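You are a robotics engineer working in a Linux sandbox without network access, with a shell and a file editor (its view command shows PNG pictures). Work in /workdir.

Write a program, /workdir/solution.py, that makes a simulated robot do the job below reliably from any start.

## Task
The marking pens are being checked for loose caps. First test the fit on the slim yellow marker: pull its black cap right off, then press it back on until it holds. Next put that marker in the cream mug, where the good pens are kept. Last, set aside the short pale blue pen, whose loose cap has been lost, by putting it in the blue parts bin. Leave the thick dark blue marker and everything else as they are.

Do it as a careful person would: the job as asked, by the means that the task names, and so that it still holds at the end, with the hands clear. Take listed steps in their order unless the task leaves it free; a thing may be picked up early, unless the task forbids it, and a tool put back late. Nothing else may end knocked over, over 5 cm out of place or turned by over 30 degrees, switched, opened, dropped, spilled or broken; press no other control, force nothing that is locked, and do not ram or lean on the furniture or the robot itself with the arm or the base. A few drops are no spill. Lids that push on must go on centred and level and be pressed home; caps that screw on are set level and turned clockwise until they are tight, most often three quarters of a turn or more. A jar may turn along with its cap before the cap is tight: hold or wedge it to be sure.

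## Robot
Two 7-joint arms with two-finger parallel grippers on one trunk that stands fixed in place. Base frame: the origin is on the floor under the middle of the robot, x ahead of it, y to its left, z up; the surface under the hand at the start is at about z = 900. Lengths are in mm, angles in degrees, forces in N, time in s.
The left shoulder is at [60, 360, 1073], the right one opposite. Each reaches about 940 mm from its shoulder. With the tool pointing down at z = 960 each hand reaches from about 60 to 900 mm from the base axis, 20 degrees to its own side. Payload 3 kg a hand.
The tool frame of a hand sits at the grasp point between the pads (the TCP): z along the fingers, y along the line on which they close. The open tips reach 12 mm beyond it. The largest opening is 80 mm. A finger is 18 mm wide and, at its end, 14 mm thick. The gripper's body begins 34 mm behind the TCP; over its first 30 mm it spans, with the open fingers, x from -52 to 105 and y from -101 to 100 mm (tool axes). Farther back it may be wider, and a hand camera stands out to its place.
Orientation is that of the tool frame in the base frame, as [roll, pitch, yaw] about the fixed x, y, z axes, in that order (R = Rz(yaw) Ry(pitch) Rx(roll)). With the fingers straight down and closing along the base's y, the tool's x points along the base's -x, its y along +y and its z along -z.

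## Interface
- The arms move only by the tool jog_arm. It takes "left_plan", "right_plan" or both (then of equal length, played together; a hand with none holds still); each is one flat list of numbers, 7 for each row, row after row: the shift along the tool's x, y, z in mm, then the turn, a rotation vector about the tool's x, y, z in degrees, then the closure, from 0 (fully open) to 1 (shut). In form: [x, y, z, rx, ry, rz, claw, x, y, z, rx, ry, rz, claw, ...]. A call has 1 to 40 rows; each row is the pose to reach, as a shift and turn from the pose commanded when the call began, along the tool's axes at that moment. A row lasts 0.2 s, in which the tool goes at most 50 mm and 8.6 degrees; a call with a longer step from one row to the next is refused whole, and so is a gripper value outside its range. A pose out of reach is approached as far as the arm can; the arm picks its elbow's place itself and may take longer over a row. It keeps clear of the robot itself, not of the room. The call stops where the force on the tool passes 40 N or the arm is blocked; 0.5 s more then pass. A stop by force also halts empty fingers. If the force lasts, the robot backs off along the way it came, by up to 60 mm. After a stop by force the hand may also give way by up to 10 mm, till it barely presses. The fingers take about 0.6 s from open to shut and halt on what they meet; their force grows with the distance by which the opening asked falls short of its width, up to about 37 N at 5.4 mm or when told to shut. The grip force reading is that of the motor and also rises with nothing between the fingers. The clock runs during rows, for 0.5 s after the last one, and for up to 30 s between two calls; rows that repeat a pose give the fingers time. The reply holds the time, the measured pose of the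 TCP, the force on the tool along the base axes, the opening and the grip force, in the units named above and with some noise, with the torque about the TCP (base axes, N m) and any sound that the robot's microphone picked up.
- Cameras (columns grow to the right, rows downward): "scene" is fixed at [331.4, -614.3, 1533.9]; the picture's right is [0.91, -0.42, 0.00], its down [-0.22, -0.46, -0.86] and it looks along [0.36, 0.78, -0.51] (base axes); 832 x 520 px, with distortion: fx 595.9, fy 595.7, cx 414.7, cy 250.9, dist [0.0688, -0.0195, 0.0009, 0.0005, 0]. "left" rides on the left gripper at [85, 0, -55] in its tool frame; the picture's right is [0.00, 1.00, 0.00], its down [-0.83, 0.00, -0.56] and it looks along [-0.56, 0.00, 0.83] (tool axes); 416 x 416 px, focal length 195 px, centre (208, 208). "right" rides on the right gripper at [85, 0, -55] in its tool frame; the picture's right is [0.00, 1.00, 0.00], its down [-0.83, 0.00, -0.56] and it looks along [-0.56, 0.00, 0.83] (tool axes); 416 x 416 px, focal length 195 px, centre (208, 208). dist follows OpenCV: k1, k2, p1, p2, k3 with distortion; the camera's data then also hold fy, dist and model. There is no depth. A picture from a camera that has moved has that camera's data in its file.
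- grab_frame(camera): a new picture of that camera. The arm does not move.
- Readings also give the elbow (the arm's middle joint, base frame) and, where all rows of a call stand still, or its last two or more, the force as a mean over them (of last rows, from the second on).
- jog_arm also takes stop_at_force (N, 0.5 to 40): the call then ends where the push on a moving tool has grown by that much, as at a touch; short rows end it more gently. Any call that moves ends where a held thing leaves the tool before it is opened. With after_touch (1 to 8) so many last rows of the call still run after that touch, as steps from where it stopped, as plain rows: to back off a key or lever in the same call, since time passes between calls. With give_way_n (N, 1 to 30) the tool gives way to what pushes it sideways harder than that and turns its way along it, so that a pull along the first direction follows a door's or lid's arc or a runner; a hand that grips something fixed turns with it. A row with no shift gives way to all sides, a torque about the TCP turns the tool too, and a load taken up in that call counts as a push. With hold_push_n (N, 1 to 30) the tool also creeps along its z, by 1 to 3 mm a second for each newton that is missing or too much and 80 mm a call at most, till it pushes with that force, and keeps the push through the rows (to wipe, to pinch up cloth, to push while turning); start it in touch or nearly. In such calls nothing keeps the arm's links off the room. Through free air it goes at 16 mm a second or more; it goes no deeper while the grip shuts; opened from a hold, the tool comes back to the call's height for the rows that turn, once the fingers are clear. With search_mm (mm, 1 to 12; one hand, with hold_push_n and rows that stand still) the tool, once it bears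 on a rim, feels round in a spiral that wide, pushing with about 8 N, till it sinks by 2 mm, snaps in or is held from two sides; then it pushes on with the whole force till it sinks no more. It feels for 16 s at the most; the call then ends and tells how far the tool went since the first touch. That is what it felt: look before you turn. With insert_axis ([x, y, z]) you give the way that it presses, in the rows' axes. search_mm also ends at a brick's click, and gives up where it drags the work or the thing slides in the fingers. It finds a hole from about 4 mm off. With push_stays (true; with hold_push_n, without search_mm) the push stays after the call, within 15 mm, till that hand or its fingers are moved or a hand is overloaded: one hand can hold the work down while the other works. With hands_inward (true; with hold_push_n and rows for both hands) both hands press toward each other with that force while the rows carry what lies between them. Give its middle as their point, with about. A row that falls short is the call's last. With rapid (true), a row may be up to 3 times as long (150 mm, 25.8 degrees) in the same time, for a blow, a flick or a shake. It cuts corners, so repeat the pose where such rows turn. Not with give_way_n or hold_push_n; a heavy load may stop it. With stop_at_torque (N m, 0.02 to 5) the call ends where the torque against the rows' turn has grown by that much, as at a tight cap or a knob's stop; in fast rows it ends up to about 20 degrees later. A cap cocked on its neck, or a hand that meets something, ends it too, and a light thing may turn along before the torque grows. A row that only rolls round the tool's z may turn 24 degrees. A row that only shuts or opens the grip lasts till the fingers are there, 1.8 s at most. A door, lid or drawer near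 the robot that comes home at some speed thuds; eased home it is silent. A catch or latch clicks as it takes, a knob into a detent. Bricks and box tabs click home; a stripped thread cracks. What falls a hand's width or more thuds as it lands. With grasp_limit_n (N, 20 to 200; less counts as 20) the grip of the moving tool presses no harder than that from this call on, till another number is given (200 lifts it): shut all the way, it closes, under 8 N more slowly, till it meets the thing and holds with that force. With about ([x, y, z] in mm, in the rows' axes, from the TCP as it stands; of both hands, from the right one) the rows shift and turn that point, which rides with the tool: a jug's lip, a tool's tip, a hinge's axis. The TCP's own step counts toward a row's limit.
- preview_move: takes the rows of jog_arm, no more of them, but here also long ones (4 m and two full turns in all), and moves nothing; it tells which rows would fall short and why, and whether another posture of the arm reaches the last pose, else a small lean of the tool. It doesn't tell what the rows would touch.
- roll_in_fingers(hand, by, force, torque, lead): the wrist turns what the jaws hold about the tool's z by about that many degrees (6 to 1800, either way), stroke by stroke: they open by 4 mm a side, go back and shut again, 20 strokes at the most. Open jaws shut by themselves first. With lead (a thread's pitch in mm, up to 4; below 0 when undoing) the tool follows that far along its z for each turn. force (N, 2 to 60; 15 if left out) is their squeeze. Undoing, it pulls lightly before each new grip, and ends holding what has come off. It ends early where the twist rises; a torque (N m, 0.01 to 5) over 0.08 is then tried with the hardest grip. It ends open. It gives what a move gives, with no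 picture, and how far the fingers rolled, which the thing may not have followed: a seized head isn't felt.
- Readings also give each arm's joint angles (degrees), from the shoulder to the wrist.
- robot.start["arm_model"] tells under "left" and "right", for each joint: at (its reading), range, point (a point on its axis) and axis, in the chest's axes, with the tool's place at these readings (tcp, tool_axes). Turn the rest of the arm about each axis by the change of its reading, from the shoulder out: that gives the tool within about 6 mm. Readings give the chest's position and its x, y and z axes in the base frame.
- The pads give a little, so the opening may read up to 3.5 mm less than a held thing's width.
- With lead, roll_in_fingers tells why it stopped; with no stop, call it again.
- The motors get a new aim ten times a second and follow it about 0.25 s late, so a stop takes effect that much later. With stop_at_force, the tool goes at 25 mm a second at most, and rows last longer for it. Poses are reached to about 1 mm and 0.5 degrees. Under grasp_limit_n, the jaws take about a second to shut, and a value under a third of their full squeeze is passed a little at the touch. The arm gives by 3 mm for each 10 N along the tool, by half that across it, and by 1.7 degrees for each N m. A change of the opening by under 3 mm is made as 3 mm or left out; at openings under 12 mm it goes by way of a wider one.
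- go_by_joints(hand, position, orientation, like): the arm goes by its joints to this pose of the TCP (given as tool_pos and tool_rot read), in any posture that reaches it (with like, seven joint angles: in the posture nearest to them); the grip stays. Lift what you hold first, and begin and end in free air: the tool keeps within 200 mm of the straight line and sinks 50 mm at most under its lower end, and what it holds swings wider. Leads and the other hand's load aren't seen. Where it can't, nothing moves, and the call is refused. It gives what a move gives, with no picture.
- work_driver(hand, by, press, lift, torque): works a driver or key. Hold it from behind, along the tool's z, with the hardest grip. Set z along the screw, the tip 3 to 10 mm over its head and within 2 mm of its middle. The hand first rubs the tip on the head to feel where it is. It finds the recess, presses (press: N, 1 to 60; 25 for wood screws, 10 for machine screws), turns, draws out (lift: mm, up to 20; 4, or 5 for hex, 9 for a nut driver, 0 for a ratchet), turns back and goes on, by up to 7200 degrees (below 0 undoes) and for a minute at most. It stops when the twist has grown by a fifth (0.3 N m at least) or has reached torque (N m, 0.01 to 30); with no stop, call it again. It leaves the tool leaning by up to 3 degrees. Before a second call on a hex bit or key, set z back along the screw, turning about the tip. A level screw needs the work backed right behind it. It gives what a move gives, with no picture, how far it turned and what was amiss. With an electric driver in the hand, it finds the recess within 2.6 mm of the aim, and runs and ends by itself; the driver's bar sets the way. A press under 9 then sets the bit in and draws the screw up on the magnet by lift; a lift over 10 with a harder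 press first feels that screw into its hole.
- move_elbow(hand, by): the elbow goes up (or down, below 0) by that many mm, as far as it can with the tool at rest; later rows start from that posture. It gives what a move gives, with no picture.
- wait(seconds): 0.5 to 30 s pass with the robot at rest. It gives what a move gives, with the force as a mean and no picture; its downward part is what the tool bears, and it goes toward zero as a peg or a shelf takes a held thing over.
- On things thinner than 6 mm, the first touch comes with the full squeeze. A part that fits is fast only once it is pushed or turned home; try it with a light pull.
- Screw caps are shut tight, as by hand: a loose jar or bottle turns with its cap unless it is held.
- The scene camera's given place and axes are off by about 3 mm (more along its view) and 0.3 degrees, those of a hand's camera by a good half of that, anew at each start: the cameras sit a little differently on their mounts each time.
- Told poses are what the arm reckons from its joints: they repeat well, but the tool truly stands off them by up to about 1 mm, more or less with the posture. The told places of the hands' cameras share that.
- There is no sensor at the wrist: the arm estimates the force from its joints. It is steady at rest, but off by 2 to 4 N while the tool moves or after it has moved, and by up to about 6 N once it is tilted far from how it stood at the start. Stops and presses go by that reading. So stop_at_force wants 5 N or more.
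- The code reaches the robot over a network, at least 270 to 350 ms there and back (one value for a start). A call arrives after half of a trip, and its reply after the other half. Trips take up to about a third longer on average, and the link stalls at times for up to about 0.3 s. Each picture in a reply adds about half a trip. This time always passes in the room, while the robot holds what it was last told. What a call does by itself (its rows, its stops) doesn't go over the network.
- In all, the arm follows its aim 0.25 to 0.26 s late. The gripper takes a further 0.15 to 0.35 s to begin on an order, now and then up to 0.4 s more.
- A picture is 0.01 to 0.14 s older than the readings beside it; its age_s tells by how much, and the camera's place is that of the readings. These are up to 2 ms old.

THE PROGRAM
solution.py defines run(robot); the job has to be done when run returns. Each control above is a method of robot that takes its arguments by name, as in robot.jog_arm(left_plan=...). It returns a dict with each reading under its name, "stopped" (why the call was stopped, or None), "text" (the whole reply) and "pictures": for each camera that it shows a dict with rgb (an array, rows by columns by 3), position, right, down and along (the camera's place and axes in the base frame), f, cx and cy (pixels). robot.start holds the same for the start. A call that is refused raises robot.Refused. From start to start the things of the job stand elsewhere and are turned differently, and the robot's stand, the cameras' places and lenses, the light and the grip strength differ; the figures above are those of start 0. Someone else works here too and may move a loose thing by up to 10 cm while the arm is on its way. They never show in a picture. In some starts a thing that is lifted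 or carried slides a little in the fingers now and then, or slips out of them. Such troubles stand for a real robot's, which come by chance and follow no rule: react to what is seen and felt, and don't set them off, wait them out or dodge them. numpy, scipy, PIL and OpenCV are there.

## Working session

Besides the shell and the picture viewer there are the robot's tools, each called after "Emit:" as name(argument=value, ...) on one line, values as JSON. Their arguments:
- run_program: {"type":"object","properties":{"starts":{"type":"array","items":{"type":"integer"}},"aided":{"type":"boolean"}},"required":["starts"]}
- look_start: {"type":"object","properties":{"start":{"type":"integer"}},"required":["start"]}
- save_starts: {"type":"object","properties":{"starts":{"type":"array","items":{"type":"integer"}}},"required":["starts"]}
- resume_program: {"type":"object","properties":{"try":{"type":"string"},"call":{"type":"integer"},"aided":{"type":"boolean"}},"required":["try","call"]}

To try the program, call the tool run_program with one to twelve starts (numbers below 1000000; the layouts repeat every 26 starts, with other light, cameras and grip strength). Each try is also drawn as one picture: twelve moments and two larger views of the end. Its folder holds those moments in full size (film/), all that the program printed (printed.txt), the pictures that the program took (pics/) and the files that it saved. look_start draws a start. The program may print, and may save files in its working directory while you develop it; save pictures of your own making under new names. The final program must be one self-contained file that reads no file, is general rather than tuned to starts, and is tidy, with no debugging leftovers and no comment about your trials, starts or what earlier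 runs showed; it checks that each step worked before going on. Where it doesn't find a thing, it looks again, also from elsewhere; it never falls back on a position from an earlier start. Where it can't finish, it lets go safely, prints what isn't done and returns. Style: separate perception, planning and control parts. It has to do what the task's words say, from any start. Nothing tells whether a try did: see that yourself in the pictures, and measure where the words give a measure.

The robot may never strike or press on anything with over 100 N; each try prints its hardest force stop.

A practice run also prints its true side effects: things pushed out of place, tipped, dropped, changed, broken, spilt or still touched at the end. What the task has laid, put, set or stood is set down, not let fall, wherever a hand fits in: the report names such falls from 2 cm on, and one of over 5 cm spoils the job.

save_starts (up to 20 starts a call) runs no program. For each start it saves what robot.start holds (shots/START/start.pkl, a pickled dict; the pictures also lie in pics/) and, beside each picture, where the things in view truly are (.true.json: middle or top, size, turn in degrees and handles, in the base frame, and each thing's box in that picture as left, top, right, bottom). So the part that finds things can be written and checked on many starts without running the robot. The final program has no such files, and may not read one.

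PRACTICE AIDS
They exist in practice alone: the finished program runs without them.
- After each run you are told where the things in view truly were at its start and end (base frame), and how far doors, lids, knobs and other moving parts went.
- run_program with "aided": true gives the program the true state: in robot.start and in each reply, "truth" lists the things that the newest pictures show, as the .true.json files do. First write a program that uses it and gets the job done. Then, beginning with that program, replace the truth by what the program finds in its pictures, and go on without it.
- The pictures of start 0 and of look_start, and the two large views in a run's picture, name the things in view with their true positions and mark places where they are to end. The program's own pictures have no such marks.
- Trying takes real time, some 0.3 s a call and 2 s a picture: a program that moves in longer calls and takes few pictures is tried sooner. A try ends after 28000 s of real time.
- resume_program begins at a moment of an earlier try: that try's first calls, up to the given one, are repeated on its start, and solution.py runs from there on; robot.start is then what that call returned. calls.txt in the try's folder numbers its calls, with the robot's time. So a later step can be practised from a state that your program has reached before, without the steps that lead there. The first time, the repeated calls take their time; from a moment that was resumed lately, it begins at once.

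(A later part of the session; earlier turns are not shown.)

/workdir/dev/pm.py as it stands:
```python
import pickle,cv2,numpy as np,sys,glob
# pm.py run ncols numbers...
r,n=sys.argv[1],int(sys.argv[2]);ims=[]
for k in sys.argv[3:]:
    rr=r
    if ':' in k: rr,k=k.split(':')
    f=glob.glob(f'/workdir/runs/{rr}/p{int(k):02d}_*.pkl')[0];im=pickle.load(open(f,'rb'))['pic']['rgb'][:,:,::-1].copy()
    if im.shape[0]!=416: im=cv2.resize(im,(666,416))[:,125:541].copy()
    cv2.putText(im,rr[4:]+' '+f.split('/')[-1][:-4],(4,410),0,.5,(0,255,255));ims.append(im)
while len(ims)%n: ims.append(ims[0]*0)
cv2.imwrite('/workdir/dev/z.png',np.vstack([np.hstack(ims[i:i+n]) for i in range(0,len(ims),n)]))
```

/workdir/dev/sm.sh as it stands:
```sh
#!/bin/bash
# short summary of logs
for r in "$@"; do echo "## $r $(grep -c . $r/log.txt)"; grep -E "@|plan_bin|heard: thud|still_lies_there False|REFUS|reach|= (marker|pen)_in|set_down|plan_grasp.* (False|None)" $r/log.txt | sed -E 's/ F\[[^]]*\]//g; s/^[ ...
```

Emit:
run_program(starts=[52,53,54,55,56,57,58,59,60,61,62,63], aided=true)

```text
start 52: the program ran to its end; ended at 173 s after 80 calls; force stops 0; side effects: none; picture: runs/014_start52/film.png
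truly, at the start (base frame, mm): bullet marker middle [660.0, 18.0, 908.0], turned -90.0 degrees; mug middle [715.0, 121.0, 947.0], turned 93.0 degrees; flux pen middle [582.0, -129.0, 910.0], turned -67.0 degrees; parts bin middle [900.0, 70.0, 962.0], turned -90.0 degrees; paint marker middle [567.0, 249.0, 912.0], turned -91.0 degrees; paint marker cap middle [605.0, 273.0, 912.0], turned -136.0 degrees; kitchen scale tare button middle [714.0, -235.0, 919.0], slid to -0.0 (shut 0.0, open 2.0); aluminium block middle [660.0, -340.0, 915.0], turned -90.0 degrees
truly, at the end (base frame, mm): bullet marker middle [714.0, 99.0, 951.0], turned 165.0 degrees; mug middle [715.0, 121.0, 947.0], turned 93.0 degrees; flux pen middle [852.0, 118.0, 914.0], turned -82.0 degrees; parts bin middle [900.0, 70.0, 962.0], turned -90.0 degrees; paint marker middle [567.0, 249.0, 912.0], turned -91.0 degrees; paint marker cap middle [605.0, 273.0, 912.0], turned -136.0 degrees; bullet marker cap middle [714.0, 99.0, 986.0], turned 165.0 degrees
truly, parts that move: kitchen scale tare button slides from 0 (shut) to 2 (open) mm: -0 at the start, -0 to -0 on the way, -0 at the end; spray bottle trigger turns from 0 (shut) to 20 (open) degrees: -0 at the start, -0 to -0 on the way, -0 at the end
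The job is done.
time 172.8 pics 16

start 53: the program ran to its end; ended at 175 s after 79 calls; force stops 0; side effects: none; picture: runs/014_start53/film.png
truly, at the start (base frame, mm): bullet marker middle [610.0, 18.0, 908.0], turned -90.0 degrees; mug middle [517.0, 142.0, 947.0], turned -175.0 degrees; flux pen middle [532.0, -129.0, 910.0], turned -67.0 degrees; parts bin middle [839.0, 43.0, 962.0], turned -68.0 degrees; kitchen scale tare button middle [664.0, -235.0, 919.0], slid to -0.0 (shut 0.0, open 2.0); aluminium block middle [610.0, -340.0, 915.0], turned -90.0 degrees; paint marker middle [517.0, 249.0, 912.0], turned -91.0 degrees; paint marker cap middle [555.0, 273.0, 912.0], turned -136.0 degrees; kitchen scale middle [750.0, -180.0, 909.0], turned -90.0 degrees
truly, at the end (base frame, mm): bullet marker middle [535.0, 147.0, 951.0], turned 132.0 degrees; mug middle [517.0, 142.0, 947.0], turned -175.0 degrees; flux pen middle [884.0, 65.0, 914.0], turned -42.0 degrees; parts bin middle [839.0, 43.0, 962.0], turned -68.0 degrees; bullet marker cap middle [535.0, 147.0, 986.0], turned 132.0 degrees; paint marker middle [517.0, 249.0, 912.0], turned -91.0 degrees; paint marker cap middle [555.0, 273.0, 912.0], turned -136.0 degrees
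truly, parts that move: kitchen scale tare button slides from 0 (shut) to 2 (open) mm: -0 at the start, -0 to -0 on the way, -0 at the end; spray bottle trigger turns from 0 (shut) to 20 (open) degrees: -0 at the start, -0 to -0 on the way, -0 at the end
The job is done.
time 174.7 pics 16

start 54: the program ran to its end; ended at 229 s after 113 calls; force stops 0; side effects: none; picture: runs/014_start54/film.png
truly, at the start (base frame, mm): bullet marker middle [610.0, 18.0, 908.0], turned -90.0 degrees; mug middle [539.0, 137.0, 947.0], turned 172.0 degrees; flux pen middle [532.0, -129.0, 910.0], turned -67.0 degrees; parts bin middle [817.0, 103.0, 962.0], turned -97.0 degrees; kitchen scale tare button middle [664.0, -235.0, 919.0], slid to -0.0 (shut 0.0, open 2.0); aluminium block middle [610.0, -340.0, 915.0], turned -90.0 degrees; paint marker middle [517.0, 249.0, 912.0], turned -91.0 degrees; kitchen scale middle [750.0, -180.0, 909.0], turned -90.0 degrees; paint marker cap middle [555.0, 273.0, 912.0], turned -136.0 degrees; bullet marker cap middle [642.0, 33.0, 908.0], turned -134.0 degrees
truly, at the end (base frame, mm): bullet marker middle [558.0, 136.0, 951.0], turned 97.0 degrees; mug middle [539.0, 137.0, 947.0], turned 172.0 degrees; flux pen middle [862.0, 118.0, 914.0], turned 116.0 degrees; parts bin middle [817.0, 103.0, 962.0], turned -97.0 degrees; bullet marker cap middle [558.0, 136.0, 986.0], turned 95.0 degrees; paint marker middle [517.0, 249.0, 912.0], turned -91.0 degrees; paint marker cap middle [555.0, 273.0, 912.0], turned -136.0 degrees
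truly, parts that move: kitchen scale tare button slides from 0 (shut) to 2 (open) mm: -0 at the start, -0 to -0 on the way, -0 at the end; spray bottle trigger turns from 0 (shut) to 20 (open) degrees: -0 at the start, -0 to -0 on the way, -0 at the end
Setback: a move was stopped (stopped in row 17 (right hand): the held thing left the tool; the commanded pose is now the measured one).
The job is done.
time 228.6 pics 26

start 55: the program ran to its end; ended at 169 s after 79 calls; force stops 0; side effects: none; picture: runs/014_start55/film.png
truly, at the start (base frame, mm): bullet marker middle [610.0, -32.0, 908.0], turned -90.0 degrees; mug middle [677.0, 200.0, 947.0], turned 98.0 degrees; flux pen middle [532.0, -179.0, 910.0], turned -67.0 degrees; parts bin middle [850.0, 20.0, 962.0], turned -90.0 degrees; paint marker middle [517.0, 199.0, 912.0], turned -91.0 degrees; paint marker cap middle [555.0, 223.0, 912.0], turned -136.0 degrees; kitchen scale tare button middle [664.0, -285.0, 919.0], slid to -0.0 (shut 0.0, open 2.0); sponge middle [750.0, 380.0, 916.0]; sanding block middle [780.0, 220.0, 915.0], turned -85.0 degrees; spray bottle trigger middle [883.0, 410.0, 1125.0], turned to -0.0 degrees (shut 0.0, open 20.0)
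truly, at the end (base frame, mm): mug middle [677.0, 200.0, 947.0], turned 98.0 degrees; flux pen middle [790.0, 11.0, 914.0], turned 176.0 degrees; parts bin middle [850.0, 20.0, 962.0], turned -90.0 degrees; bullet marker cap middle [678.0, 186.0, 986.0], turned 137.0 degrees; paint marker cap middle [555.0, 223.0, 912.0], turned -136.0 degrees; paint marker middle [517.0, 199.0, 912.0], turned -91.0 degrees; spray bottle trigger middle [883.0, 410.0, 1125.0], turned to -0.0 degrees (shut 0.0, open 20.0); guide rail middle [580.0, 550.0, 907.0], turned -90.0 degrees; sponge middle [750.0, 380.0, 916.0]; desk fan vanes middle [787.0, 614.0, 1165.0], turned to 0.0 degrees (shut 0.0, open 180.0)
truly, parts that move: kitchen scale tare button slides from 0 (shut) to 2 (open) mm: -0 at the start, -0 to -0 on the way, -0 at the end; spray bottle trigger turns from 0 (shut) to 20 (open) degrees: -0 at the start, -0 to -0 on the way, -0 at the end; desk fan vanes turns from 0 (shut) to 180 (open) degrees: 0 at the start, 0 to 0 on the way, 0 at the end; desk fan speed dial turns from 0 (shut) to 120 (open) degrees: 0 at the start, 0 to 0 on the way, 0 at the end
The job is done.
time 168.7 pics 16

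start 56: the program ran to its end; ended at 175 s after 81 calls; force stops 0; side effects: none; picture: runs/014_start56/film.png
truly, at the start (base frame, mm): bullet marker middle [610.0, -32.0, 908.0], turned -90.0 degrees; mug middle [646.0, 110.0, 947.0], turned -85.0 degrees; flux pen middle [532.0, -179.0, 910.0], turned -67.0 degrees; parts bin middle [837.0, -3.0, 962.0], turned -77.0 degrees; kitchen scale tare button middle [664.0, -285.0, 919.0], slid to -0.0 (shut 0.0, open 2.0); spray bottle trigger middle [883.0, 410.0, 1125.0], turned to -0.0 degrees (shut 0.0, open 20.0); aluminium block middle [610.0, -390.0, 915.0], turned -90.0 degrees; kitchen scale middle [750.0, -230.0, 909.0], turned -90.0 degrees; paint marker cap middle [555.0, 223.0, 912.0], turned -136.0 degrees; paint marker middle [517.0, 199.0, 912.0], turned -91.0 degrees; bullet marker cap middle [642.0, -17.0, 908.0], turned -134.0 degrees; desk fan vanes middle [787.0, 614.0, 1165.0], turned to 0.0 degrees (shut 0.0, open 180.0); sponge middle [750.0, 380.0, 916.0]; sanding block middle [780.0, 220.0, 915.0], turned -85.0 degrees
truly, at the end (base frame, mm): bullet marker middle [645.0, 131.0, 951.0], turned 134.0 degrees; mug middle [646.0, 110.0, 947.0], turned -85.0 degrees; flux pen middle [819.0, -20.0, 914.0], turned 136.0 degrees; parts bin middle [837.0, -3.0, 962.0], turned -77.0 degrees; bullet marker cap middle [645.0, 131.0, 986.0], turned 135.0 degrees; paint marker cap middle [555.0, 223.0, 912.0], turned -136.0 degrees; paint marker middle [517.0, 199.0, 912.0], turned -91.0 degrees; spray bottle trigger middle [883.0, 410.0, 1125.0], turned to -0.0 degrees (shut 0.0, open 20.0); guide rail middle [580.0, 550.0, 907.0], turned -90.0 degrees; sponge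 middle [750.0, 380.0, 916.0]; desk fan vanes middle [787.0, 614.0, 1165.0], turned to 0.0 degrees (shut 0.0, open 180.0)
truly, parts that move: kitchen scale tare button slides from 0 (shut) to 2 (open) mm: -0 at the start, -0 to -0 on the way, -0 at the end; spray bottle trigger turns from 0 (shut) to 20 (open) degrees: -0 at the start, -0 to -0 on the way, -0 at the end; desk fan vanes turns from 0 (shut) to 180 (open) degrees: 0 at the start, 0 to 0 on the way, 0 at the end
The job is done.
time 175.2 pics 17

start 57: the program ran to its end; ended at 169 s after 79 calls; force stops 0; side effects: none; picture: runs/014_start57/film.png
truly, at the start (base frame, mm): bullet marker middle [610.0, 68.0, 908.0], turned -90.0 degrees; mug middle [646.0, 186.0, 947.0], turned 82.0 degrees; flux pen middle [532.0, -79.0, 910.0], turned -67.0 degrees; parts bin middle [852.0, 80.0, 962.0], turned -97.0 degrees; kitchen scale tare button middle [664.0, -185.0, 919.0], slid to -0.0 (shut 0.0, open 2.0); aluminium block middle [610.0, -290.0, 915.0], turned -90.0 degrees; kitchen scale middle [750.0, -130.0, 909.0], turned -90.0 degrees; paint marker middle [517.0, 299.0, 912.0], turned -91.0 degrees; paint marker cap middle [555.0, 323.0, 912.0], turned -136.0 degrees; battery charger middle [810.0, -425.0, 924.0], turned -90.0 degrees
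truly, at the end (base frame, mm): bullet marker middle [644.0, 170.0, 951.0], turned 136.0 degrees; mug middle [646.0, 186.0, 947.0], turned 82.0 degrees; flux pen middle [789.0, 73.0, 914.0], turned 108.0 degrees; parts bin middle [852.0, 80.0, 962.0], turned -97.0 degrees; bullet marker cap middle [644.0, 170.0, 986.0], turned 136.0 degrees; paint marker middle [517.0, 299.0, 912.0], turned -91.0 degrees; paint marker cap middle [555.0, 323.0, 912.0], turned -136.0 degrees; aluminium block middle [610.0, -290.0, 915.0], turned -90.0 degrees
truly, parts that move: kitchen scale tare button slides from 0 (shut) to 2 (open) mm: -0 at the start, -0 to -0 on the way, -0 at the end; spray bottle trigger turns from 0 (shut) to 20 (open) degrees: -0 at the start, -0 to -0 on the way, -0 at the end
The job is done.
time 169.3 pics 16

start 58: the program ran to its end; ended at 176 s after 80 calls; force stops 0; side effects: none; picture: runs/014_start58/film.png
truly, at the start (base frame, mm): bullet marker middle [610.0, 18.0, 908.0], turned -90.0 degrees; mug middle [568.0, 135.0, 947.0], turned -26.0 degrees; flux pen middle [532.0, -129.0, 910.0], turned -67.0 degrees; parts bin middle [834.0, 67.0, 962.0], turned -84.0 degrees; kitchen scale tare button middle [664.0, -235.0, 919.0], slid to -0.0 (shut 0.0, open 2.0); aluminium block middle [610.0, -340.0, 915.0], turned -90.0 degrees; paint marker middle [517.0, 249.0, 912.0], turned -91.0 degrees; kitchen scale middle [750.0, -180.0, 909.0], turned -90.0 degrees; paint marker cap middle [555.0, 273.0, 912.0], turned -136.0 degrees; bullet marker cap middle [642.0, 33.0, 908.0], turned -134.0 degrees
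truly, at the end (base frame, mm): mug middle [568.0, 135.0, 947.0], turned -26.0 degrees; flux pen middle [864.0, 79.0, 914.0], turned -38.0 degrees; parts bin middle [834.0, 67.0, 962.0], turned -84.0 degrees; bullet marker cap middle [554.0, 144.0, 986.0], turned 128.0 degrees; paint marker middle [517.0, 249.0, 912.0], turned -91.0 degrees; paint marker cap middle [555.0, 273.0, 912.0], turned -136.0 degrees
truly, parts that move: kitchen scale tare button slides from 0 (shut) to 2 (open) mm: -0 at the start, -0 to -0 on the way, -0 at the end; spray bottle trigger turns from 0 (shut) to 20 (open) degrees: -0 at the start, -0 to -0 on the way, -0 at the end
The job is done.
time 175.9 pics 16

start 59: the program ran to its end; ended at 188 s after 78 calls; force stops 0; side effects: none; picture: runs/014_start59/film.png
truly, at the start (base frame, mm): bullet marker middle [660.0, 18.0, 908.0], turned -90.0 degrees; mug middle [654.0, 372.0, 947.0], turned 5.0 degrees; flux pen middle [582.0, -129.0, 910.0], turned -67.0 degrees; parts bin middle [875.0, 36.0, 962.0], turned 99.0 degrees; paint marker cap middle [605.0, 273.0, 912.0], turned -136.0 degrees; paint marker middle [567.0, 249.0, 912.0], turned -91.0 degrees; kitchen scale tare button middle [714.0, -235.0, 919.0], slid to -0.0 (shut 0.0, open 2.0); aluminium block middle [660.0, -340.0, 915.0], turned -90.0 degrees; spray bottle trigger middle [933.0, 460.0, 1125.0], turned to -0.0 degrees (shut 0.0, open 20.0)
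truly, at the end (base frame, mm): bullet marker middle [639.0, 373.0, 951.0], turned 135.0 degrees; mug middle [654.0, 372.0, 947.0], turned 5.0 degrees; flux pen middle [946.0, 72.0, 914.0], turned -107.0 degrees; parts bin middle [875.0, 36.0, 962.0], turned 99.0 degrees; bullet marker cap middle [639.0, 373.0, 986.0], turned 135.0 degrees; paint marker middle [567.0, 249.0, 912.0], turned -91.0 degrees; paint marker cap middle [605.0, 273.0, 912.0], turned -136.0 degrees
truly, parts that move: kitchen scale tare button slides from 0 (shut) to 2 (open) mm: -0 at the start, -0 to -0 on the way, -0 at the end; spray bottle trigger turns from 0 (shut) to 20 (open) degrees: -0 at the start, -0 to -0 on the way, -0 at the end; desk fan vanes turns from 0 (shut) to 180 (open) degrees: 0 at the start, 0 to 0 on the way, 0 at the end; desk fan speed dial turns from 0 (shut) to 120 (open) degrees: 0 at the start, 0 to 0 on the way, 0 at the end
The job is done.
time 187.9 pics 16

start 60: the program ran to its end; ended at 290 s after 128 calls; force stops 0; side effects: flux pen was let fall 3 cm into its place; picture: runs/014_start60/film.png
truly, at the start (base frame, mm): bullet marker middle [660.0, -32.0, 908.0], turned -90.0 degrees; mug middle [585.0, 372.0, 947.0], turned 153.0 degrees; flux pen middle [582.0, -179.0, 910.0], turned -67.0 degrees; parts bin middle [892.0, 54.0, 962.0], turned 91.0 degrees; paint marker cap middle [605.0, 223.0, 912.0], turned -136.0 degrees; paint marker middle [567.0, 199.0, 912.0], turned -91.0 degrees
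truly, at the end (base frame, mm): bullet marker middle [602.0, 366.0, 951.0], turned 135.0 degrees; mug middle [585.0, 372.0, 947.0], turned 153.0 degrees; flux pen middle [831.0, 86.0, 914.0], turned -123.0 degrees; parts bin middle [892.0, 54.0, 962.0], turned 91.0 degrees; bullet marker cap middle [602.0, 366.0, 986.0], turned 140.0 degrees; paint marker middle [567.0, 199.0, 912.0], turned -91.0 degrees; paint marker cap middle [605.0, 223.0, 912.0], turned -136.0 degrees
truly, parts that move: spray bottle trigger turns from 0 (shut) to 20 (open) degrees: -0 at the start, -0 to -0 on the way, -0 at the end; desk fan vanes turns from 0 (shut) to 180 (open) degrees: 0 at the start, 0 to 0 on the way, 0 at the end; desk fan speed dial turns from 0 (shut) to 120 (open) degrees: 0 at the start, 0 to 0 on the way, 0 at the end; kitchen scale tare button slides from 0 (shut) to 2 (open) mm: -0 at the start, -0 to -0 on the way, -0 at the end
Setback: the cap did not go back on.
The job is done.
time 290.1 pics 27

start 61: the program ran to its end; ended at 166 s after 80 calls; force stops 0; side effects: none; picture: runs/014_start61/film.png
truly, at the start (base frame, mm): bullet marker middle [660.0, -32.0, 908.0], turned -90.0 degrees; mug middle [617.0, 81.0, 947.0], turned -15.0 degrees; flux pen middle [582.0, -179.0, 910.0], turned -67.0 degrees; parts bin middle [885.0, 10.0, 962.0], turned -111.0 degrees; paint marker middle [567.0, 199.0, 912.0], turned -91.0 degrees; paint marker cap middle [605.0, 223.0, 912.0], turned -136.0 degrees; kitchen scale tare button middle [714.0, -285.0, 919.0], slid to -0.0 (shut 0.0, open 2.0)
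truly, at the end (base frame, mm): mug middle [617.0, 81.0, 947.0], turned -15.0 degrees; flux pen middle [858.0, 13.0, 914.0], turned -106.0 degrees; parts bin middle [885.0, 10.0, 962.0], turned -111.0 degrees; bullet marker cap middle [602.0, 88.0, 986.0], turned 133.0 degrees; paint marker middle [567.0, 199.0, 912.0], turned -91.0 degrees; paint marker cap middle [605.0, 223.0, 912.0], turned -136.0 degrees
truly, parts that move: kitchen scale tare button slides from 0 (shut) to 2 (open) mm: -0 at the start, -0 to -0 on the way, -0 at the end; spray bottle trigger turns from 0 (shut) to 20 (open) degrees: -0 at the start, -0 to -0 on the way, -0 at the end
The job is done.
time 166.3 pics 16

start 62: the program ran to its end; ended at 179 s after 81 calls; force stops 0; side effects: none; picture: runs/014_start62/film.png
truly, at the start (base frame, mm): bullet marker middle [660.0, 68.0, 908.0], turned -90.0 degrees; mug middle [560.0, 174.0, 947.0], turned -19.0 degrees; flux pen middle [582.0, -79.0, 910.0], turned -67.0 degrees; parts bin middle [900.0, 120.0, 962.0], turned -90.0 degrees; paint marker middle [567.0, 299.0, 912.0], turned -91.0 degrees; paint marker cap middle [605.0, 323.0, 912.0], turned -136.0 degrees; aluminium block middle [660.0, -290.0, 915.0], turned -90.0 degrees
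truly, at the end (base frame, mm): bullet marker middle [544.0, 182.0, 951.0], turned 141.0 degrees; mug middle [560.0, 174.0, 947.0], turned -19.0 degrees; flux pen middle [845.0, 149.0, 914.0], turned -17.0 degrees; parts bin middle [900.0, 120.0, 962.0], turned -90.0 degrees; bullet marker cap middle [544.0, 182.0, 986.0], turned 141.0 degrees; paint marker middle [567.0, 299.0, 912.0], turned -91.0 degrees; paint marker cap middle [605.0, 323.0, 912.0], turned -136.0 degrees
truly, parts that move: kitchen scale tare button slides from 0 (shut) to 2 (open) mm: -0 at the start, -0 to -0 on the way, -0 at the end; spray bottle trigger turns from 0 (shut) to 20 (open) degrees: -0 at the start, -0 to -0 on the way, -0 at the end
The job is done.
time 179.3 pics 16

start 63: the program ran to its end; ended at 183 s after 81 calls; force stops 0; side effects: none; picture: runs/014_start63/film.png
truly, at the start (base frame, mm): bullet marker middle [610.0, -32.0, 908.0], turned -90.0 degrees; mug middle [605.0, 339.0, 947.0], turned 129.0 degrees; flux pen middle [532.0, -179.0, 910.0], turned -67.0 degrees; parts bin middle [832.0, 18.0, 962.0], turned -180.0 degrees; paint marker cap middle [555.0, 223.0, 912.0], turned -136.0 degrees; spray bottle trigger middle [883.0, 410.0, 1125.0], turned to -0.0 degrees (shut 0.0, open 20.0); paint marker middle [517.0, 199.0, 912.0], turned -91.0 degrees; kitchen scale tare button middle [664.0, -285.0, 919.0], slid to -0.0 (shut 0.0, open 2.0); sanding block middle [780.0, 220.0, 915.0], turned -85.0 degrees; bullet marker cap middle [642.0, -17.0, 908.0], turned -134.0 degrees; sponge middle [750.0, 380.0, 916.0]; aluminium block middle [610.0, -390.0, 915.0], turned -90.0 degrees; kitchen scale middle [750.0, -230.0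, 909.0], turned -90.0 degrees; desk fan vanes middle [787.0, 614.0, 1165.0], turned to 0.0 degrees (shut 0.0, open 180.0)
truly, at the end (base frame, mm): bullet marker middle [619.0, 327.0, 951.0], turned 135.0 degrees; mug middle [605.0, 339.0, 947.0], turned 129.0 degrees; flux pen middle [853.0, 88.0, 914.0], turned 138.0 degrees; parts bin middle [832.0, 18.0, 962.0], turned -180.0 degrees; bullet marker cap middle [619.0, 327.0, 986.0], turned 135.0 degrees; paint marker cap middle [555.0, 223.0, 912.0], turned -136.0 degrees; paint marker middle [517.0, 199.0, 912.0], turned -91.0 degrees; sponge middle [750.0, 380.0, 916.0]
truly, parts that move: spray bottle trigger turns from 0 (shut) to 20 (open) degrees: -0 at the start, -0 to -0 on the way, -0 at the end; kitchen scale tare button slides from 0 (shut) to 2 (open) mm: -0 at the start, -0 to -0 on the way, -0 at the end; desk fan vanes turns from 0 (shut) to 180 (open) degrees: 0 at the start, 0 to 0 on the way, 0 at the end; desk fan speed dial turns from 0 (shut) to 120 (open) degrees: 0 at the start, 0 to 0 on the way, 0 at the end
The job is done.
time 182.4 pics 17
```

```bash
cd /workdir; sed -n '/> take_end/,/> stand_in_mug/p' runs/014_start60/log.txt | cut -c1-150 | head -100; bash dev/sm.sh runs/014*|cut -c1-420
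```

```text
> take_end
15 t34 L[602.8,95.8,1178.4] F[-3,-1,1] w0.0 r[601.7,-44.5,1044.9] F[-2,-2,0] w17.9  
16 t35 L[601.1,32,1114.9] F[-0,-2,1] w0.0 r[601.7,-45,1044.9] F[-2,-2,1] w17.9  
17 t38 L[601.6,14,1098.4] F[2,-4,1] w0.0 r[601.7,-46.3,1043.3] F[-0,-1,3] w17.9 STOP 
18 t39 L[601.3,13.5,1096.6] F[1,-2,2] w0.0 r[602,-46.9,1041.9] F[0,-1,1] w17.9 STOP 
19 t40 L[602,19,1102.2] F[2,-2,1] w0.0 r[602,-47,1042.2] F[0,-0,2] w17.9  
20 t42 L[602,18.8,1102] F[2,-2,1] w41.4 r[602,-46.9,1042.1] F[0,-0,2] w17.9  
21 t44 L[601.3,-4.7,1077.6] F[-0,-2,2] w41.4 r[602,-46.8,1042.1] F[-0,-0,2] w17.9  
22 t46 L[601.4,-4.6,1077.8] F[-0,-2,2] w16.1 r[602,-46.9,1042.1] F[-1,-0,2] w17.9  
23 PIC p05_right  marker@l[0.3,0.6,37.6]t45 marker@r[-17.5,-0.1,5]t45 cap@l[0.3,0.6,2.3]t45 cap@r[-52.9,-0.2,5]t45
> test_cap
24 t52 L[601.9,37.7,1120.4] F[-1,-2,-0] w16.1 r[602,-46.9,1042.1] F[-2,0,2] w17.9  heard: pop
25 PIC p06_right  marker@r[-17.5,-0.1,5]t45 cap@l[2.6,0.1,5]t54
26 t58 L[602.5,-6.6,1076.2] F[1,-1,1] w16.1 r[602.8,-51.5,1037.3] F[-3,-2,2] w17.9 STOP 
27 PIC p07_right  marker@l[0.3,0.3,42.1]t46 marker@r[-17.2,-0.2,4.6]t46 cap@l[2.7,0.5,4.7]t54 cap@r[-54.7,-0.1,6.3]t54
28 t62 L[604.9,-14.7,1069.4] F[1,-0,2] w16.1 r[604.6,-59.9,1030.8] F[-2,-2,-1] w17.9 STOP 
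29 t62 L[605,-13.3,1071] F[1,-3,-0] w16.1 r[604.8,-59.1,1032.2] F[-1,-1,3] w17.9  
30 PIC p08_right  marker@l[0.5,-0.2,42.9]t46 marker@r[-17,0,5.5]t46 cap@l[2.3,-0,4.8]t53 cap@r[-55.2,0.5,6]t53
31 t66 L[608.9,-24.3,1060.8] F[-3,0,4] w16.1 r[607.4,-70.2,1022.7] F[1,-2,1] w17.9 STOP 
32 t68 L[608.6,-23,1062.2] F[-2,-0,3] w16.1 r[607.2,-68.9,1024.2] F[2,-1,-0] w17.9  
33 t69 L[608.3,-22.1,1062.6] F[-2,-3,0] w16.1 r[607,-68.4,1024.5] F[1,1,2] w17.9  
34 PIC p09_right  marker@l[-0.2,-0.8,42.8]t48 marker@r[-17.1,-0.5,5.6]t48 cap@l[2.5,0.6,5.4]t53 cap@r[-54.7,-0.3,6.3]t53
> clear_hands
35 t72 L[608.6,-21.7,1062.9] F[-1,-3,2] w45.0 r[607,-68.7,1024] F[-0,-0,2] w17.9  
36 t73 L[607.8,19.4,1105] F[-1,-3,0] w45.0 r[607.1,-68.9,1023.8] F[-2,-1,3] w17.9  
37 t74 L[606.9,19.7,1125.8] F[-0,-3,-0] w45.0 r[607.3,-69,1023.7] F[-2,-1,3] w17.9  
go_by_joints left [-10,-25,14,115,6,88,2]
38 t78 l[479.6,300.1,1259.9] F[1,-3,0] w45.0 r[607.1,-68.8,1023.8] F[-2,0,2] w17.9  
39 t79 l[479.9,299.9,1259.7] F[-0,-2,1] w45.0 R[607.2,-109.6,1067.4] F[-2,1,1] w17.9  
40 t80 l[479.9,299.9,1259.8] F[-0,-3,0] w45.0 R[607.1,-109.7,1125.9] F[-1,0,1] w17.9  
> set_down
41 t84 l[479.8,299.7,1259.8] F[0,-3,1] w45.0 R[562.4,-4.9,1125.4] F[-0,0,0] w17.9  
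42 t93 l[479.8,299.9,1259.8] F[0,-3,0] w45.0 R[560.7,-3,913.5] F[-0,-0,1] w17.9 STOP 
43 t94 l[479.7,299.9,1259.9] F[0,-3,0] w45.0 R[562.5,-4.5,913.4] F[-1,-1,2] w17.9  
44 t96 l[479.7,299.9,1259.8] F[0,-3,0] w45.0 R[562.4,-4.5,913] F[-3,0,1] w44.8  
45 t98 l[480,299.9,1259.7] F[2,-1,1] w45.0 R[562.2,-5.4,1059.4] F[-0,-2,1] w44.8  
46 t99 l[479.9,300,1259.7] F[1,-1,1] w45.0 R[562.4,-5.1,1125.9] F[-0,-1,-0] w44.8  
go_by_joints right [10,-24,8,106,4,97,18]
47 t102 l[479.7,299.3,1259.7] F[-1,0,2] w45.0 r[439.9,-210.6,1320.2] F[-2,-2,1] w44.8  
> present
> hover_over
48 t103 L[479.9,300.7,1259.7] F[-0,-0,3] w45.0 R[440.2,-209.4,1320.1] F[-1,0,0] w44.8  
49 PIC p10_scene 
50 PIC p11_left 
51 PIC p12_right 
= plan_grasp right [565.2,-2.1,913,29.5] 35 True pen [570.5,0.9]
52 t109 l[480,300.7,1259.7] F[-0,-1,3] w45.0 R[585.7,10.6,1044.5] F[-0,0,1] w44.8  
53 PIC p13_right 
= plan_grasp right [562,-5.3,913,29.6] 35 True pen [567.2,-2.3]
> try_grasp
54 t112 l[479.9,300.7,1259.7] F[-0,-1,3] w45.0 R[585.6,10.7,1044.5] F[-1,-1,2] w35.0  
55 t113 l[479.8,300.5,1259.8] F[-0,-1,4] w45.0 R[562,-5.4,1034.9] F[-2,-0,1] w35.0  
56 t117 l[479.9,300.7,1259.7] F[-0,-2,3] w45.0 R[562.3,-5.3,955.1] F[-0,-0,2] w35.0  
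57 PIC p14_right 
= still_lies_there True
58 t121 l[479.9,300.7,1259.7] F[-1,-1,3] w45.0 R[562.3,-4.5,913.3] F[-1,1,1] w35.0  
59 t122 l[480,300.7,1259.7] F[-0,-1,3] w45.0 R[562.4,-4.6,913.2] F[-1,2,1] w17.9  
60 t124 l[479.9,300.6,1259.7] F[-1,-1,3] w45.0 R[561.7,-5.2,1034.7] F[0,-0,1] w17.9  
61 t129 L[601.9,95.1,1177.1] F[1,-1,0] w45.0 R[602.3,-44.1,1045.6] F[-1,0,2] w17.9  
62 PIC p15_right  marker@r[-17.3,-0.7,4.2]t45 cap@r[-54.8,-0.7,5.1]t46
> take_end
63 t132 L[602,95.3,1177.1] F[1,-1,0] w0.0 r[602.6,-44.2,1045.3] F[-0,-1,1] w17.9  
64 t133 L[602.8,33,1116.6] F[-1,-3,0] w0.0 r[602.8,-44.6,1045.2] F[-3,-0,2] w17.9  
65 t135 L[602.8,17.2,1101.1] F[-1,-3,-0] w0.0 r[602.6,-44.1,1045.3] F[-2,-2,2] w17.9 STOP 
66 t137 L[603.6,15.5,1100.1] F[-1,-3,-0] w0.0 r[602.8,-45.1,1044.1] F[-2,-1,-0] w17.9 STOP 
67 t138 L[601.6,22.5,1104] F[-0,-4,-2] w0.0 r[602.9,-45.4,1044.1] F[-2,-1,0] w17.9  
68 t140 L[602.1,22.5,1104.3] F[-1,-3,-2] w41.0 r[602.9,-45.3,1044.1] F[-2,-1,0] w17.9  
69 t142 L[603,-3.4,1080.1] F[-2,-2,1] w41.0 r[602.8,-45.3,1044.1] F[-1,-1,1] w17.9  
70 t145 L[603,-3.2,1080.4] F[-2,-2,1] w16.1 r[602.9,-45.3,1044] F[-1,-2,1] w17.9  
71 PIC p16_right  marker@l[0.4,0,38.3]t45 marker@r[-17.2,-0.1,4.5]t45 cap@l[0.4,0,1.6]t45 cap@r[-53.9,-0.1,4.6]t45
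> test_cap
72 t149 L[603.4,39,1123.1] F[-0,-4,-1] w16.1 r[602.9,-45.3,1044] F[-1,-1,1] w17.9  
73 PIC p17_right  marker@r[-17.2,-0.1,4.5]t45 cap@l[0.1,-0.4,1.5]t45
74 t156 L[603.4,-8,1076.3] F[2,-2,2] w16.1 r[603.5,-49.2,1040.7] F[-3,-2,2] w17.9 STOP heard: snap
75 PIC p18_right  marker@l[0.2,0.6,37]t45 marker@r[-17.3,-0.4,4.2]t45 cap@l[0.9,0.6,0.9]t45 cap@r[-53.4,-0.4,4.9]t45
76 t158 L[602.9,-6.4,1077.3] F[3,-7,-2] w16.1 r[603.2,-47.4,1041.7] F[-5,3,4] w17.9  
77 t159 L[603.2,-7.6,1076.2] F[3,-4,1] w16.1 r[603.4,-48.9,1040.9] F[-4,0,2] w17.9  
> let_left_have
78 t161 l[602.6,-7.5,1076.6] F[-0,-3,2] w16.1 R[604.5,-49,1040.9] F[-0,-2,2] w40.9  
79 t162 l[602.7,-7.4,1076.4] F[-0,-3,0] w16.1 R[604.2,-91.3,1083.5] F[-1,-0,0] w40.9  
80 t164 L[602.7,-7.5,1124.9] F[1,-2,-0] w16.1 R[604.2,-155.2,1146.7] F[-1,0,1] w40.9  
go_by_joints right [10,-24,9,106,3,97,18]
81 t168 l[602.7,-7.4,1125] F[1,-2,-2] w16.1 r[439.9,-209.9,1319.8] F[-1,-1,0] w40.9  
> stand_in_mug
> take_end
106 t240 L[601.7,75.9,1162.2] F[-2,-1,-0] w0.0 r[602.3,-44.3,1045.1] F[-1,-2,3] w22.2  
107 t241 L[602.6,12.8,1099.4] F[-2,-3,1] w0.0 r[602.2,-44.2,1045.2] F[-1,-1,1] w22.2  
108 t244 L[602,-2.5,1083.6] F[-0,0,1] w0.0 r[602.2,-44.4,1045] F[-1,-2,1] w22.2 STOP 
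109 t245 L[602.4,-4.1,1082.4] F[-1,-2,-1] w0.0 r[603.1,-45.7,1043.9] F[-2,-2,2] w22.2 STOP 
110 t246 L[602.7,3,1087.8] F[-2,-1,-1] w0.0 r[602.9,-45.2,1044] F[-3,-1,2] w22.2  
111 t248 L[602.7,2.7,1087.7] F[-1,-1,-1] w44.8 r[602.9,-45.2,1044] F[-3,-1,2] w22.2  
112 t250 L[602.5,-11.5,1075.1] F[0,-1,-0] w44.8 r[603.1,-45.1,1043.9] F[-3,-1,2] w22.2  
113 t252 L[602.7,-11.3,1074.9] F[0,-1,-2] w22.4 r[603.2,-45.2,1043.9] F[-3,-1,2] w22.2  
114 PIC p25_right  pen@l[0.1,0.2,39.3]t135 pen@r[-6.6,0.2,2.2]t135
> let_left_have
115 t254 l[602.7,-11.4,1074.9] F[0,-1,-2] w22.4 R[603.2,-45.2,1043.9] F[-3,-1,2] w45.2  
116 t255 l[602.8,-11.5,1074.7] F[0,-1,-2] w22.4 R[602.4,-88.1,1086.6] F[-1,-1,4] w45.2  
117 t257 L[602.6,-11,1125.1] F[0,-2,-2] w22.4 R[602.6,-151.4,1150.4] F[-3,0,2] w45.2  
go_by_joints right [12,-24,7,106,3,98,19]
118 t261 l[602.5,-11.2,1125] F[-2,-2,-2] w22.4 r[440,-210,1320.3] F[-1,-1,1] w45.2  
## runs/014_start52 114
p04 m@r[-19,0,4]t46 cap@r[-54,0,4]t46|p05 m@l[-0,-0,37]t46 m@r[-19,0,4]t46 cap@l[0,-0,2]t46 cap@r[-54,0,4]t46|p06 m@r[-19,0,4]t46 cap@l[0,0,2]t46|p07 m@l[-0,-0,37]t46 m@r[-19,0,3]t46 cap@l[0,-0,2]t46 cap@r[-54,0,4]t46|p08 m@l[-0,0,38]t0 cap@l[0,0,2]t0|= marker_in_mug True|= plan_bin_entry [877,96,973,-84,18,-5] ov25 fall 35|p13 pen@r[-5,-0,2]t135|p14 pen@l[0,0,26]t135 pen@r[-4,0,2]t135|p15 pen@l[0,-0,27]t161|= pen_in
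## runs/014_start53 113
p04 m@r[-18,-0,5]t45 cap@r[-54,1,5]t45|p05 m@l[1,0,37]t45 m@r[-19,-0,5]t45 cap@l[0,-0,2]t45 cap@r[-55,0,5]t45|p06 m@r[-19,0,5]t45 cap@l[1,-0,2]t45|p07 m@l[0,-0,38]t45 m@r[-19,0,4]t45 cap@l[1,-0,1]t45 cap@r[-55,0,5]t45|p08 m@l[1,-0,38]t0 cap@l[0,-0,2]t0|= marker_in_mug True|= plan_bin_entry [848,72,963,-74,20,15] ov25 fall 26|p13 pen@r[-5,0,2]t135|p14 pen@l[1,0,27]t135 pen@r[-5,-0,2]t135|p15 pen@l[0,-0,28]t154|= pen_i
## runs/014_start54 167
p04 m@r[-19,0,5]t45 cap@r[-54,0,5]t45|p05 m@l[0,0,36]t45 m@r[-18,0,5]t45 cap@l[0,0,1]t46 cap@r[-54,0,5]t46|p06 m@r[-19,0,4]t45 cap@l[0,0,1]t46|p07 m@l[-0,-0,53]t46 m@r[-19,0,4]t46 cap@l[0,0,0]t46 cap@r[-71,-0,5]t46|p08 m@l[0,-0,35]t46 m@r[-17,0,4]t46 cap@l[0,0,-0]t46 cap@r[-53,0,5]t46|p09 m@l[-0,0,35]t1 cap@l[-0,0,0]t1|= marker_in_mug True|= plan_bin_entry [843,133,961,-92,27,10] ov25 fall 24|= still_lies_there False
## runs/014_start55 113
p04 m@r[-21,-0,5]t45 cap@r[-56,-0,5]t45|p05 m@l[0,-0,37]t46 m@r[-21,0,4]t46 cap@l[0,0,2]t46 cap@r[-56,-0,5]t46|p06 m@r[-21,0,4]t46 cap@l[1,0,1]t46|p07 m@l[-0,-0,37]t46 m@r[-20,0,4]t46 cap@l[0,0,2]t46 cap@r[-56,-0,5]t46|p08 m@l[0,0,37]t0 cap@l[0,0,1]t0|= marker_in_mug True|= plan_bin_entry [794,36,965,-107,14,14] ov25 fall 27|p13 pen@r[-3,-0,2]t135|p14 pen@l[-0,-0,24]t135 pen@r[-4,-0,2]t135|p15 pen@l[-0,0,26]t161|= pe
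## runs/014_start56 115
p04 m@r[-18,1,3]t45 cap@r[-54,1,4]t45|p05 m@l[-0,0,37]t45 m@r[-18,0,4]t45 cap@l[-0,0,1]t45 cap@r[-53,0,4]t45|p06 m@r[-18,0,4]t45 cap@l[-0,0,0]t45|p07 m@l[-1,-0,53]t45 m@r[-18,0,4]t45 cap@l[0,0,1]t45 cap@r[-71,-0,5]t45|p08 m@l[-0,-0,37]t46 m@r[-18,0,4]t46 cap@l[-0,-0,1]t45 cap@r[-54,1,4]t45|p09 m@l[-0,0,36]t0 cap@l[-0,0,0]t0|= marker_in_mug True|= plan_bin_entry [784,11,965,-81,15,10] ov25 fall 27|p14 pen@r[-3,-0,3]t1
## runs/014_start57 113
p04 m@r[-19,0,5]t46 cap@r[-55,0,5]t46|p05 m@l[1,0,37]t46 m@r[-19,-0,5]t46 cap@l[0,0,2]t46 cap@r[-55,-0,5]t46|p06 m@r[-19,-0,5]t46 cap@l[1,-0,1]t46|p07 m@l[1,0,36]t46 m@r[-20,-0,5]t46 cap@l[1,-0,1]t46 cap@r[-55,0,5]t46|p08 m@l[1,0,37]t0 cap@l[1,0,2]t0|= marker_in_mug True|= plan_bin_entry [892,114,961,-92,27,13] ov25 fall 24|p13 pen@r[-4,-0,3]t135|p14 pen@l[-0,-0,25]t135 pen@r[-4,0,2]t135|p15 pen@l[-0,-0,25]t150|= pen
## runs/014_start58 114
p04 m@r[-18,0,3]t46 cap@r[-54,-0,3]t46|p05 m@l[-1,-0,36]t46 m@r[-18,0,2]t46 cap@l[-1,0,1]t46 cap@r[-54,-0,3]t46|p06 m@r[-18,0,3]t46 cap@l[-0,0,1]t46|p07 m@l[-0,0,36]t46 m@r[-18,-0,3]t46 cap@l[-0,0,1]t46 cap@r[-54,-0,3]t46|p08 m@l[-0,-0,35]t1 cap@l[0,0,0]t1|= marker_in_mug True|= plan_bin_entry [851,94,962,-90,25,9] ov25 fall 25|p13 pen@r[-5,-0,2]t134|p14 pen@l[0,0,25]t134 pen@r[-5,-0,3]t134|p15 pen@l[0,0,25]t154|= pe
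## runs/014_start59 112
p04 m@r[-17,-0,5]t45 cap@r[-53,-1,5]t45|p05 m@l[0,-0,37]t45 m@r[-18,0,5]t45 cap@l[0,-0,2]t45 cap@r[-53,-0,5]t45|p06 m@r[-18,-0,5]t45 cap@l[0,-0,2]t45|p07 m@l[-0,-0,37]t45 m@r[-18,-0,4]t45 cap@l[-0,-0,2]t45 cap@r[-53,0,4]t45|p08 m@l[-0,0,37]t0 cap@l[0,-0,1]t0|= marker_in_mug True|= plan_bin_entry [920,79,984,-77,35,-7] ov11 fall 37|p13 pen@r[-5,0,2]t134|p14 pen@l[-0,-0,40]t134 pen@r[-6,0,2]t134|p15 pen@l[-0,-0,39]t143
## runs/014_start60 174
p04 m@r[-17,0,4]t45 cap@r[-52,0,4]t45|p05 m@l[0,0,37]t45 m@r[-17,-0,5]t45 cap@l[0,0,2]t45 cap@r[-52,-0,5]t45|p06 m@r[-17,-0,5]t45 cap@l[2,0,5]t54|p07 m@l[0,0,42]t46 m@r[-17,-0,4]t46 cap@l[2,0,4]t54 cap@r[-54,-0,6]t54|p08 m@l[0,-0,42]t46 m@r[-17,0,5]t46 cap@l[2,-0,4]t53 cap@r[-55,0,6]t53|p09 m@l[-0,-0,42]t48 m@r[-17,-0,5]t48 cap@l[2,0,5]t53 cap@r[-54,-0,6]t53|> set_down|p15 m@r[-17,-0,4]t45 cap@r[-54,-0,5]t46|p16 m@l[
## runs/014_start61 114
p04 m@r[-18,0,5]t45 cap@r[-54,-0,5]t45|p05 m@l[0,-0,37]t45 m@r[-18,0,5]t45 cap@l[-0,0,1]t45 cap@r[-54,-0,4]t45|p06 m@r[-18,0,5]t45 cap@l[-0,0,1]t45|p07 m@l[0,-0,37]t45 m@r[-18,0,4]t45 cap@l[0,0,1]t45 cap@r[-54,0,5]t45|p08 m@l[0,0,37]t0 cap@l[0,0,1]t0|= marker_in_mug True|= plan_bin_entry [843,42,964,-129,22,8] ov25 fall 26|p13 pen@r[-5,0,3]t135|p14 pen@l[0,-0,26]t135 pen@r[-6,1,3]t135|p15 pen@l[0,-0,26]t157|= pen_in_
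## runs/014_start62 115
p04 m@r[-21,-0,4]t44 cap@r[-57,-0,3]t44|p05 m@l[-0,0,37]t44 m@r[-22,-0,3]t44 cap@l[-0,0,2]t44 cap@r[-57,-0,3]t44|p06 m@r[-22,-0,3]t44 cap@l[-0,0,2]t44|p07 m@l[-0,-0,37]t44 m@r[-22,0,3]t44 cap@l[-0,-0,1]t44 cap@r[-58,0,3]t44|p08 m@l[0,0,36]t1 cap@l[-0,-0,1]t1|= marker_in_mug True|= plan_bin_entry [842,97,965,72,5,-20] ov25 fall 26|p13 pen@r[-6,-0,2]t135|p14 pen@l[0,0,26]t135 pen@r[-6,-0,2]t135|p15 pen@l[0,0,26]t159|= 
## runs/014_start63 115
p04 m@r[-18,-1,4]t45 cap@r[-54,-0,5]t45|p05 m@l[-0,0,36]t45 m@r[-19,0,4]t45 cap@l[-0,-0,1]t45 cap@r[-54,0,4]t45|p06 m@r[-19,0,4]t45 cap@l[-0,0,1]t45|p07 m@l[-0,-0,52]t45 m@r[-19,0,4]t45 cap@l[-0,0,1]t45 cap@r[-70,-0,4]t45|p08 m@l[-0,0,36]t45 m@r[-19,0,3]t45 cap@l[-0,-0,1]t45 cap@r[-54,0,3]t45|p09 m@l[-0,-0,37]t1 cap@l[-0,-0,1]t1|= marker_in_mug True|= plan_bin_entry [856,81,963,-172,20,14] ov25 fall 26|p14 pen@r[-4,0
```

```bash
cd /workdir && for s in 54 56 63; do sed -n '/> test_cap/,/> let_left/p' runs/014_start$s/log.txt | cut -c1-150 | head -12; done; python3 dev/pm.py 014_start60 4 5 6 7 9 014_start56:5 014_start56:6 014_start56:7 014_start56:8
```

```text
> test_cap
24 t48 L[548.6,88.5,1121] F[0,0,-1] w16.4 r[547.8,3.1,1042.6] F[-1,-1,-2] w17.4  heard: pop
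25 PIC p06_right  marker@r[-19.3,0.8,4.6]t45 cap@l[0.4,0.4,1.1]t46
26 t54 L[548.9,54.1,1086] F[-1,4,1] w16.4 r[548.5,-0.8,1038.9] F[0,-1,-2] w17.4 STOP 
27 PIC p07_right  marker@l[-0.7,-0.8,53.1]t46 marker@r[-19.1,0.6,4.6]t46 cap@l[0.6,0.1,0.8]t46 cap@r[-71.4,-0.1,5.7]t46
28 t58 L[549.4,34.4,1068] F[2,1,-3] w16.4 r[549.9,-6.8,1033.8] F[-2,0,1] w16.9 STOP heard: snap
29 t59 L[549.2,33.3,1066.5] F[4,3,1] w16.4 r[549.7,-7.9,1032.3] F[-2,-1,-2] w16.9  
30 PIC p08_right  marker@l[0.4,-0.4,35.9]t46 marker@r[-17.5,0.9,4.8]t46 cap@l[0.8,0.8,-0.1]t46 cap@r[-53.5,0.2,5.1]t46
31 t60 L[548.7,34.8,1067.5] F[4,-1,-2] w16.4 r[549.5,-6.5,1033.5] F[-2,1,1] w16.9  
32 t62 L[549.4,33.3,1066.2] F[3,2,2] w16.4 r[550,-8.3,1032] F[-3,-4,-3] w16.9  
> let_left_have
> test_cap
24 t51 L[544.8,33.9,1121.3] F[1,1,0] w16.2 r[544.1,-51.4,1043.3] F[-2,2,-0] w18.0  heard: pop
25 PIC p06_right  marker@r[-18.5,0.1,4.7]t45 cap@l[-0.4,0.2,0.8]t45
26 t57 L[545.6,-1.1,1086.2] F[-1,2,-0] w16.2 r[545,-56.3,1039] F[0,-1,1] w18.0 STOP 
27 PIC p07_right  marker@l[-1,-0.8,53.8]t45 marker@r[-18.6,0.2,4.3]t45 cap@l[0.2,0.4,1.5]t45 cap@r[-71,-0.4,5.4]t45
28 t61 L[546.1,-20,1068.9] F[3,1,0] w16.2 r[546.3,-62.9,1033.4] F[-4,-1,-1] w18.0 STOP heard: snap
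29 PIC p08_right  marker@l[-0.6,-0.1,37.4]t46 marker@r[-18.1,0.6,4.3]t46 cap@l[-0.1,-0.1,1.3]t45 cap@r[-54.1,1,4.6]t45
30 t62 L[544.8,-17.4,1069.8] F[6,-3,-4] w16.2 r[545,-60.5,1034.1] F[-7,4,4] w18.0  
31 t64 L[545.6,-19.6,1068.8] F[4,2,0] w16.2 r[545.8,-62.4,1032.8] F[-5,-0,-1] w18.0  
> let_left_have
> test_cap
24 t52 L[550,35,1122] F[2,1,1] w16.3 r[549,-49.3,1042.3] F[-0,2,1] w17.9  heard: pop
25 PIC p06_right  marker@r[-19.1,0.1,4.1]t45 cap@l[-0,0,1.4]t45
26 t58 L[550.6,0.3,1085.5] F[1,1,1] w16.3 r[549.9,-53.7,1038.5] F[0,1,0] w17.9 STOP 
27 PIC p07_right  marker@l[-0.8,-0.4,52.2]t45 marker@r[-19.2,0.1,4.4]t45 cap@l[-0.6,0.4,1.3]t45 cap@r[-70.2,-0.4,4.4]t45
28 t62 L[551.1,-16.5,1068.4] F[3,3,3] w16.3 r[550.9,-59.1,1032.3] F[-3,1,0] w17.9 STOP heard: snap
29 PIC p08_right  marker@l[-0.8,0,36.7]t45 marker@r[-19,0.1,3.7]t45 cap@l[-0.8,-0.1,1.3]t45 cap@r[-54.3,0.5,3.5]t45
30 t64 L[550.1,-14.8,1070.2] F[6,-1,-0] w16.3 r[550,-57.3,1034] F[-6,3,4] w17.9  
31 t65 L[550.5,-16.5,1068.8] F[5,2,2] w16.3 r[550.2,-59.1,1032.7] F[-4,0,0] w17.9  
> let_left_have
```

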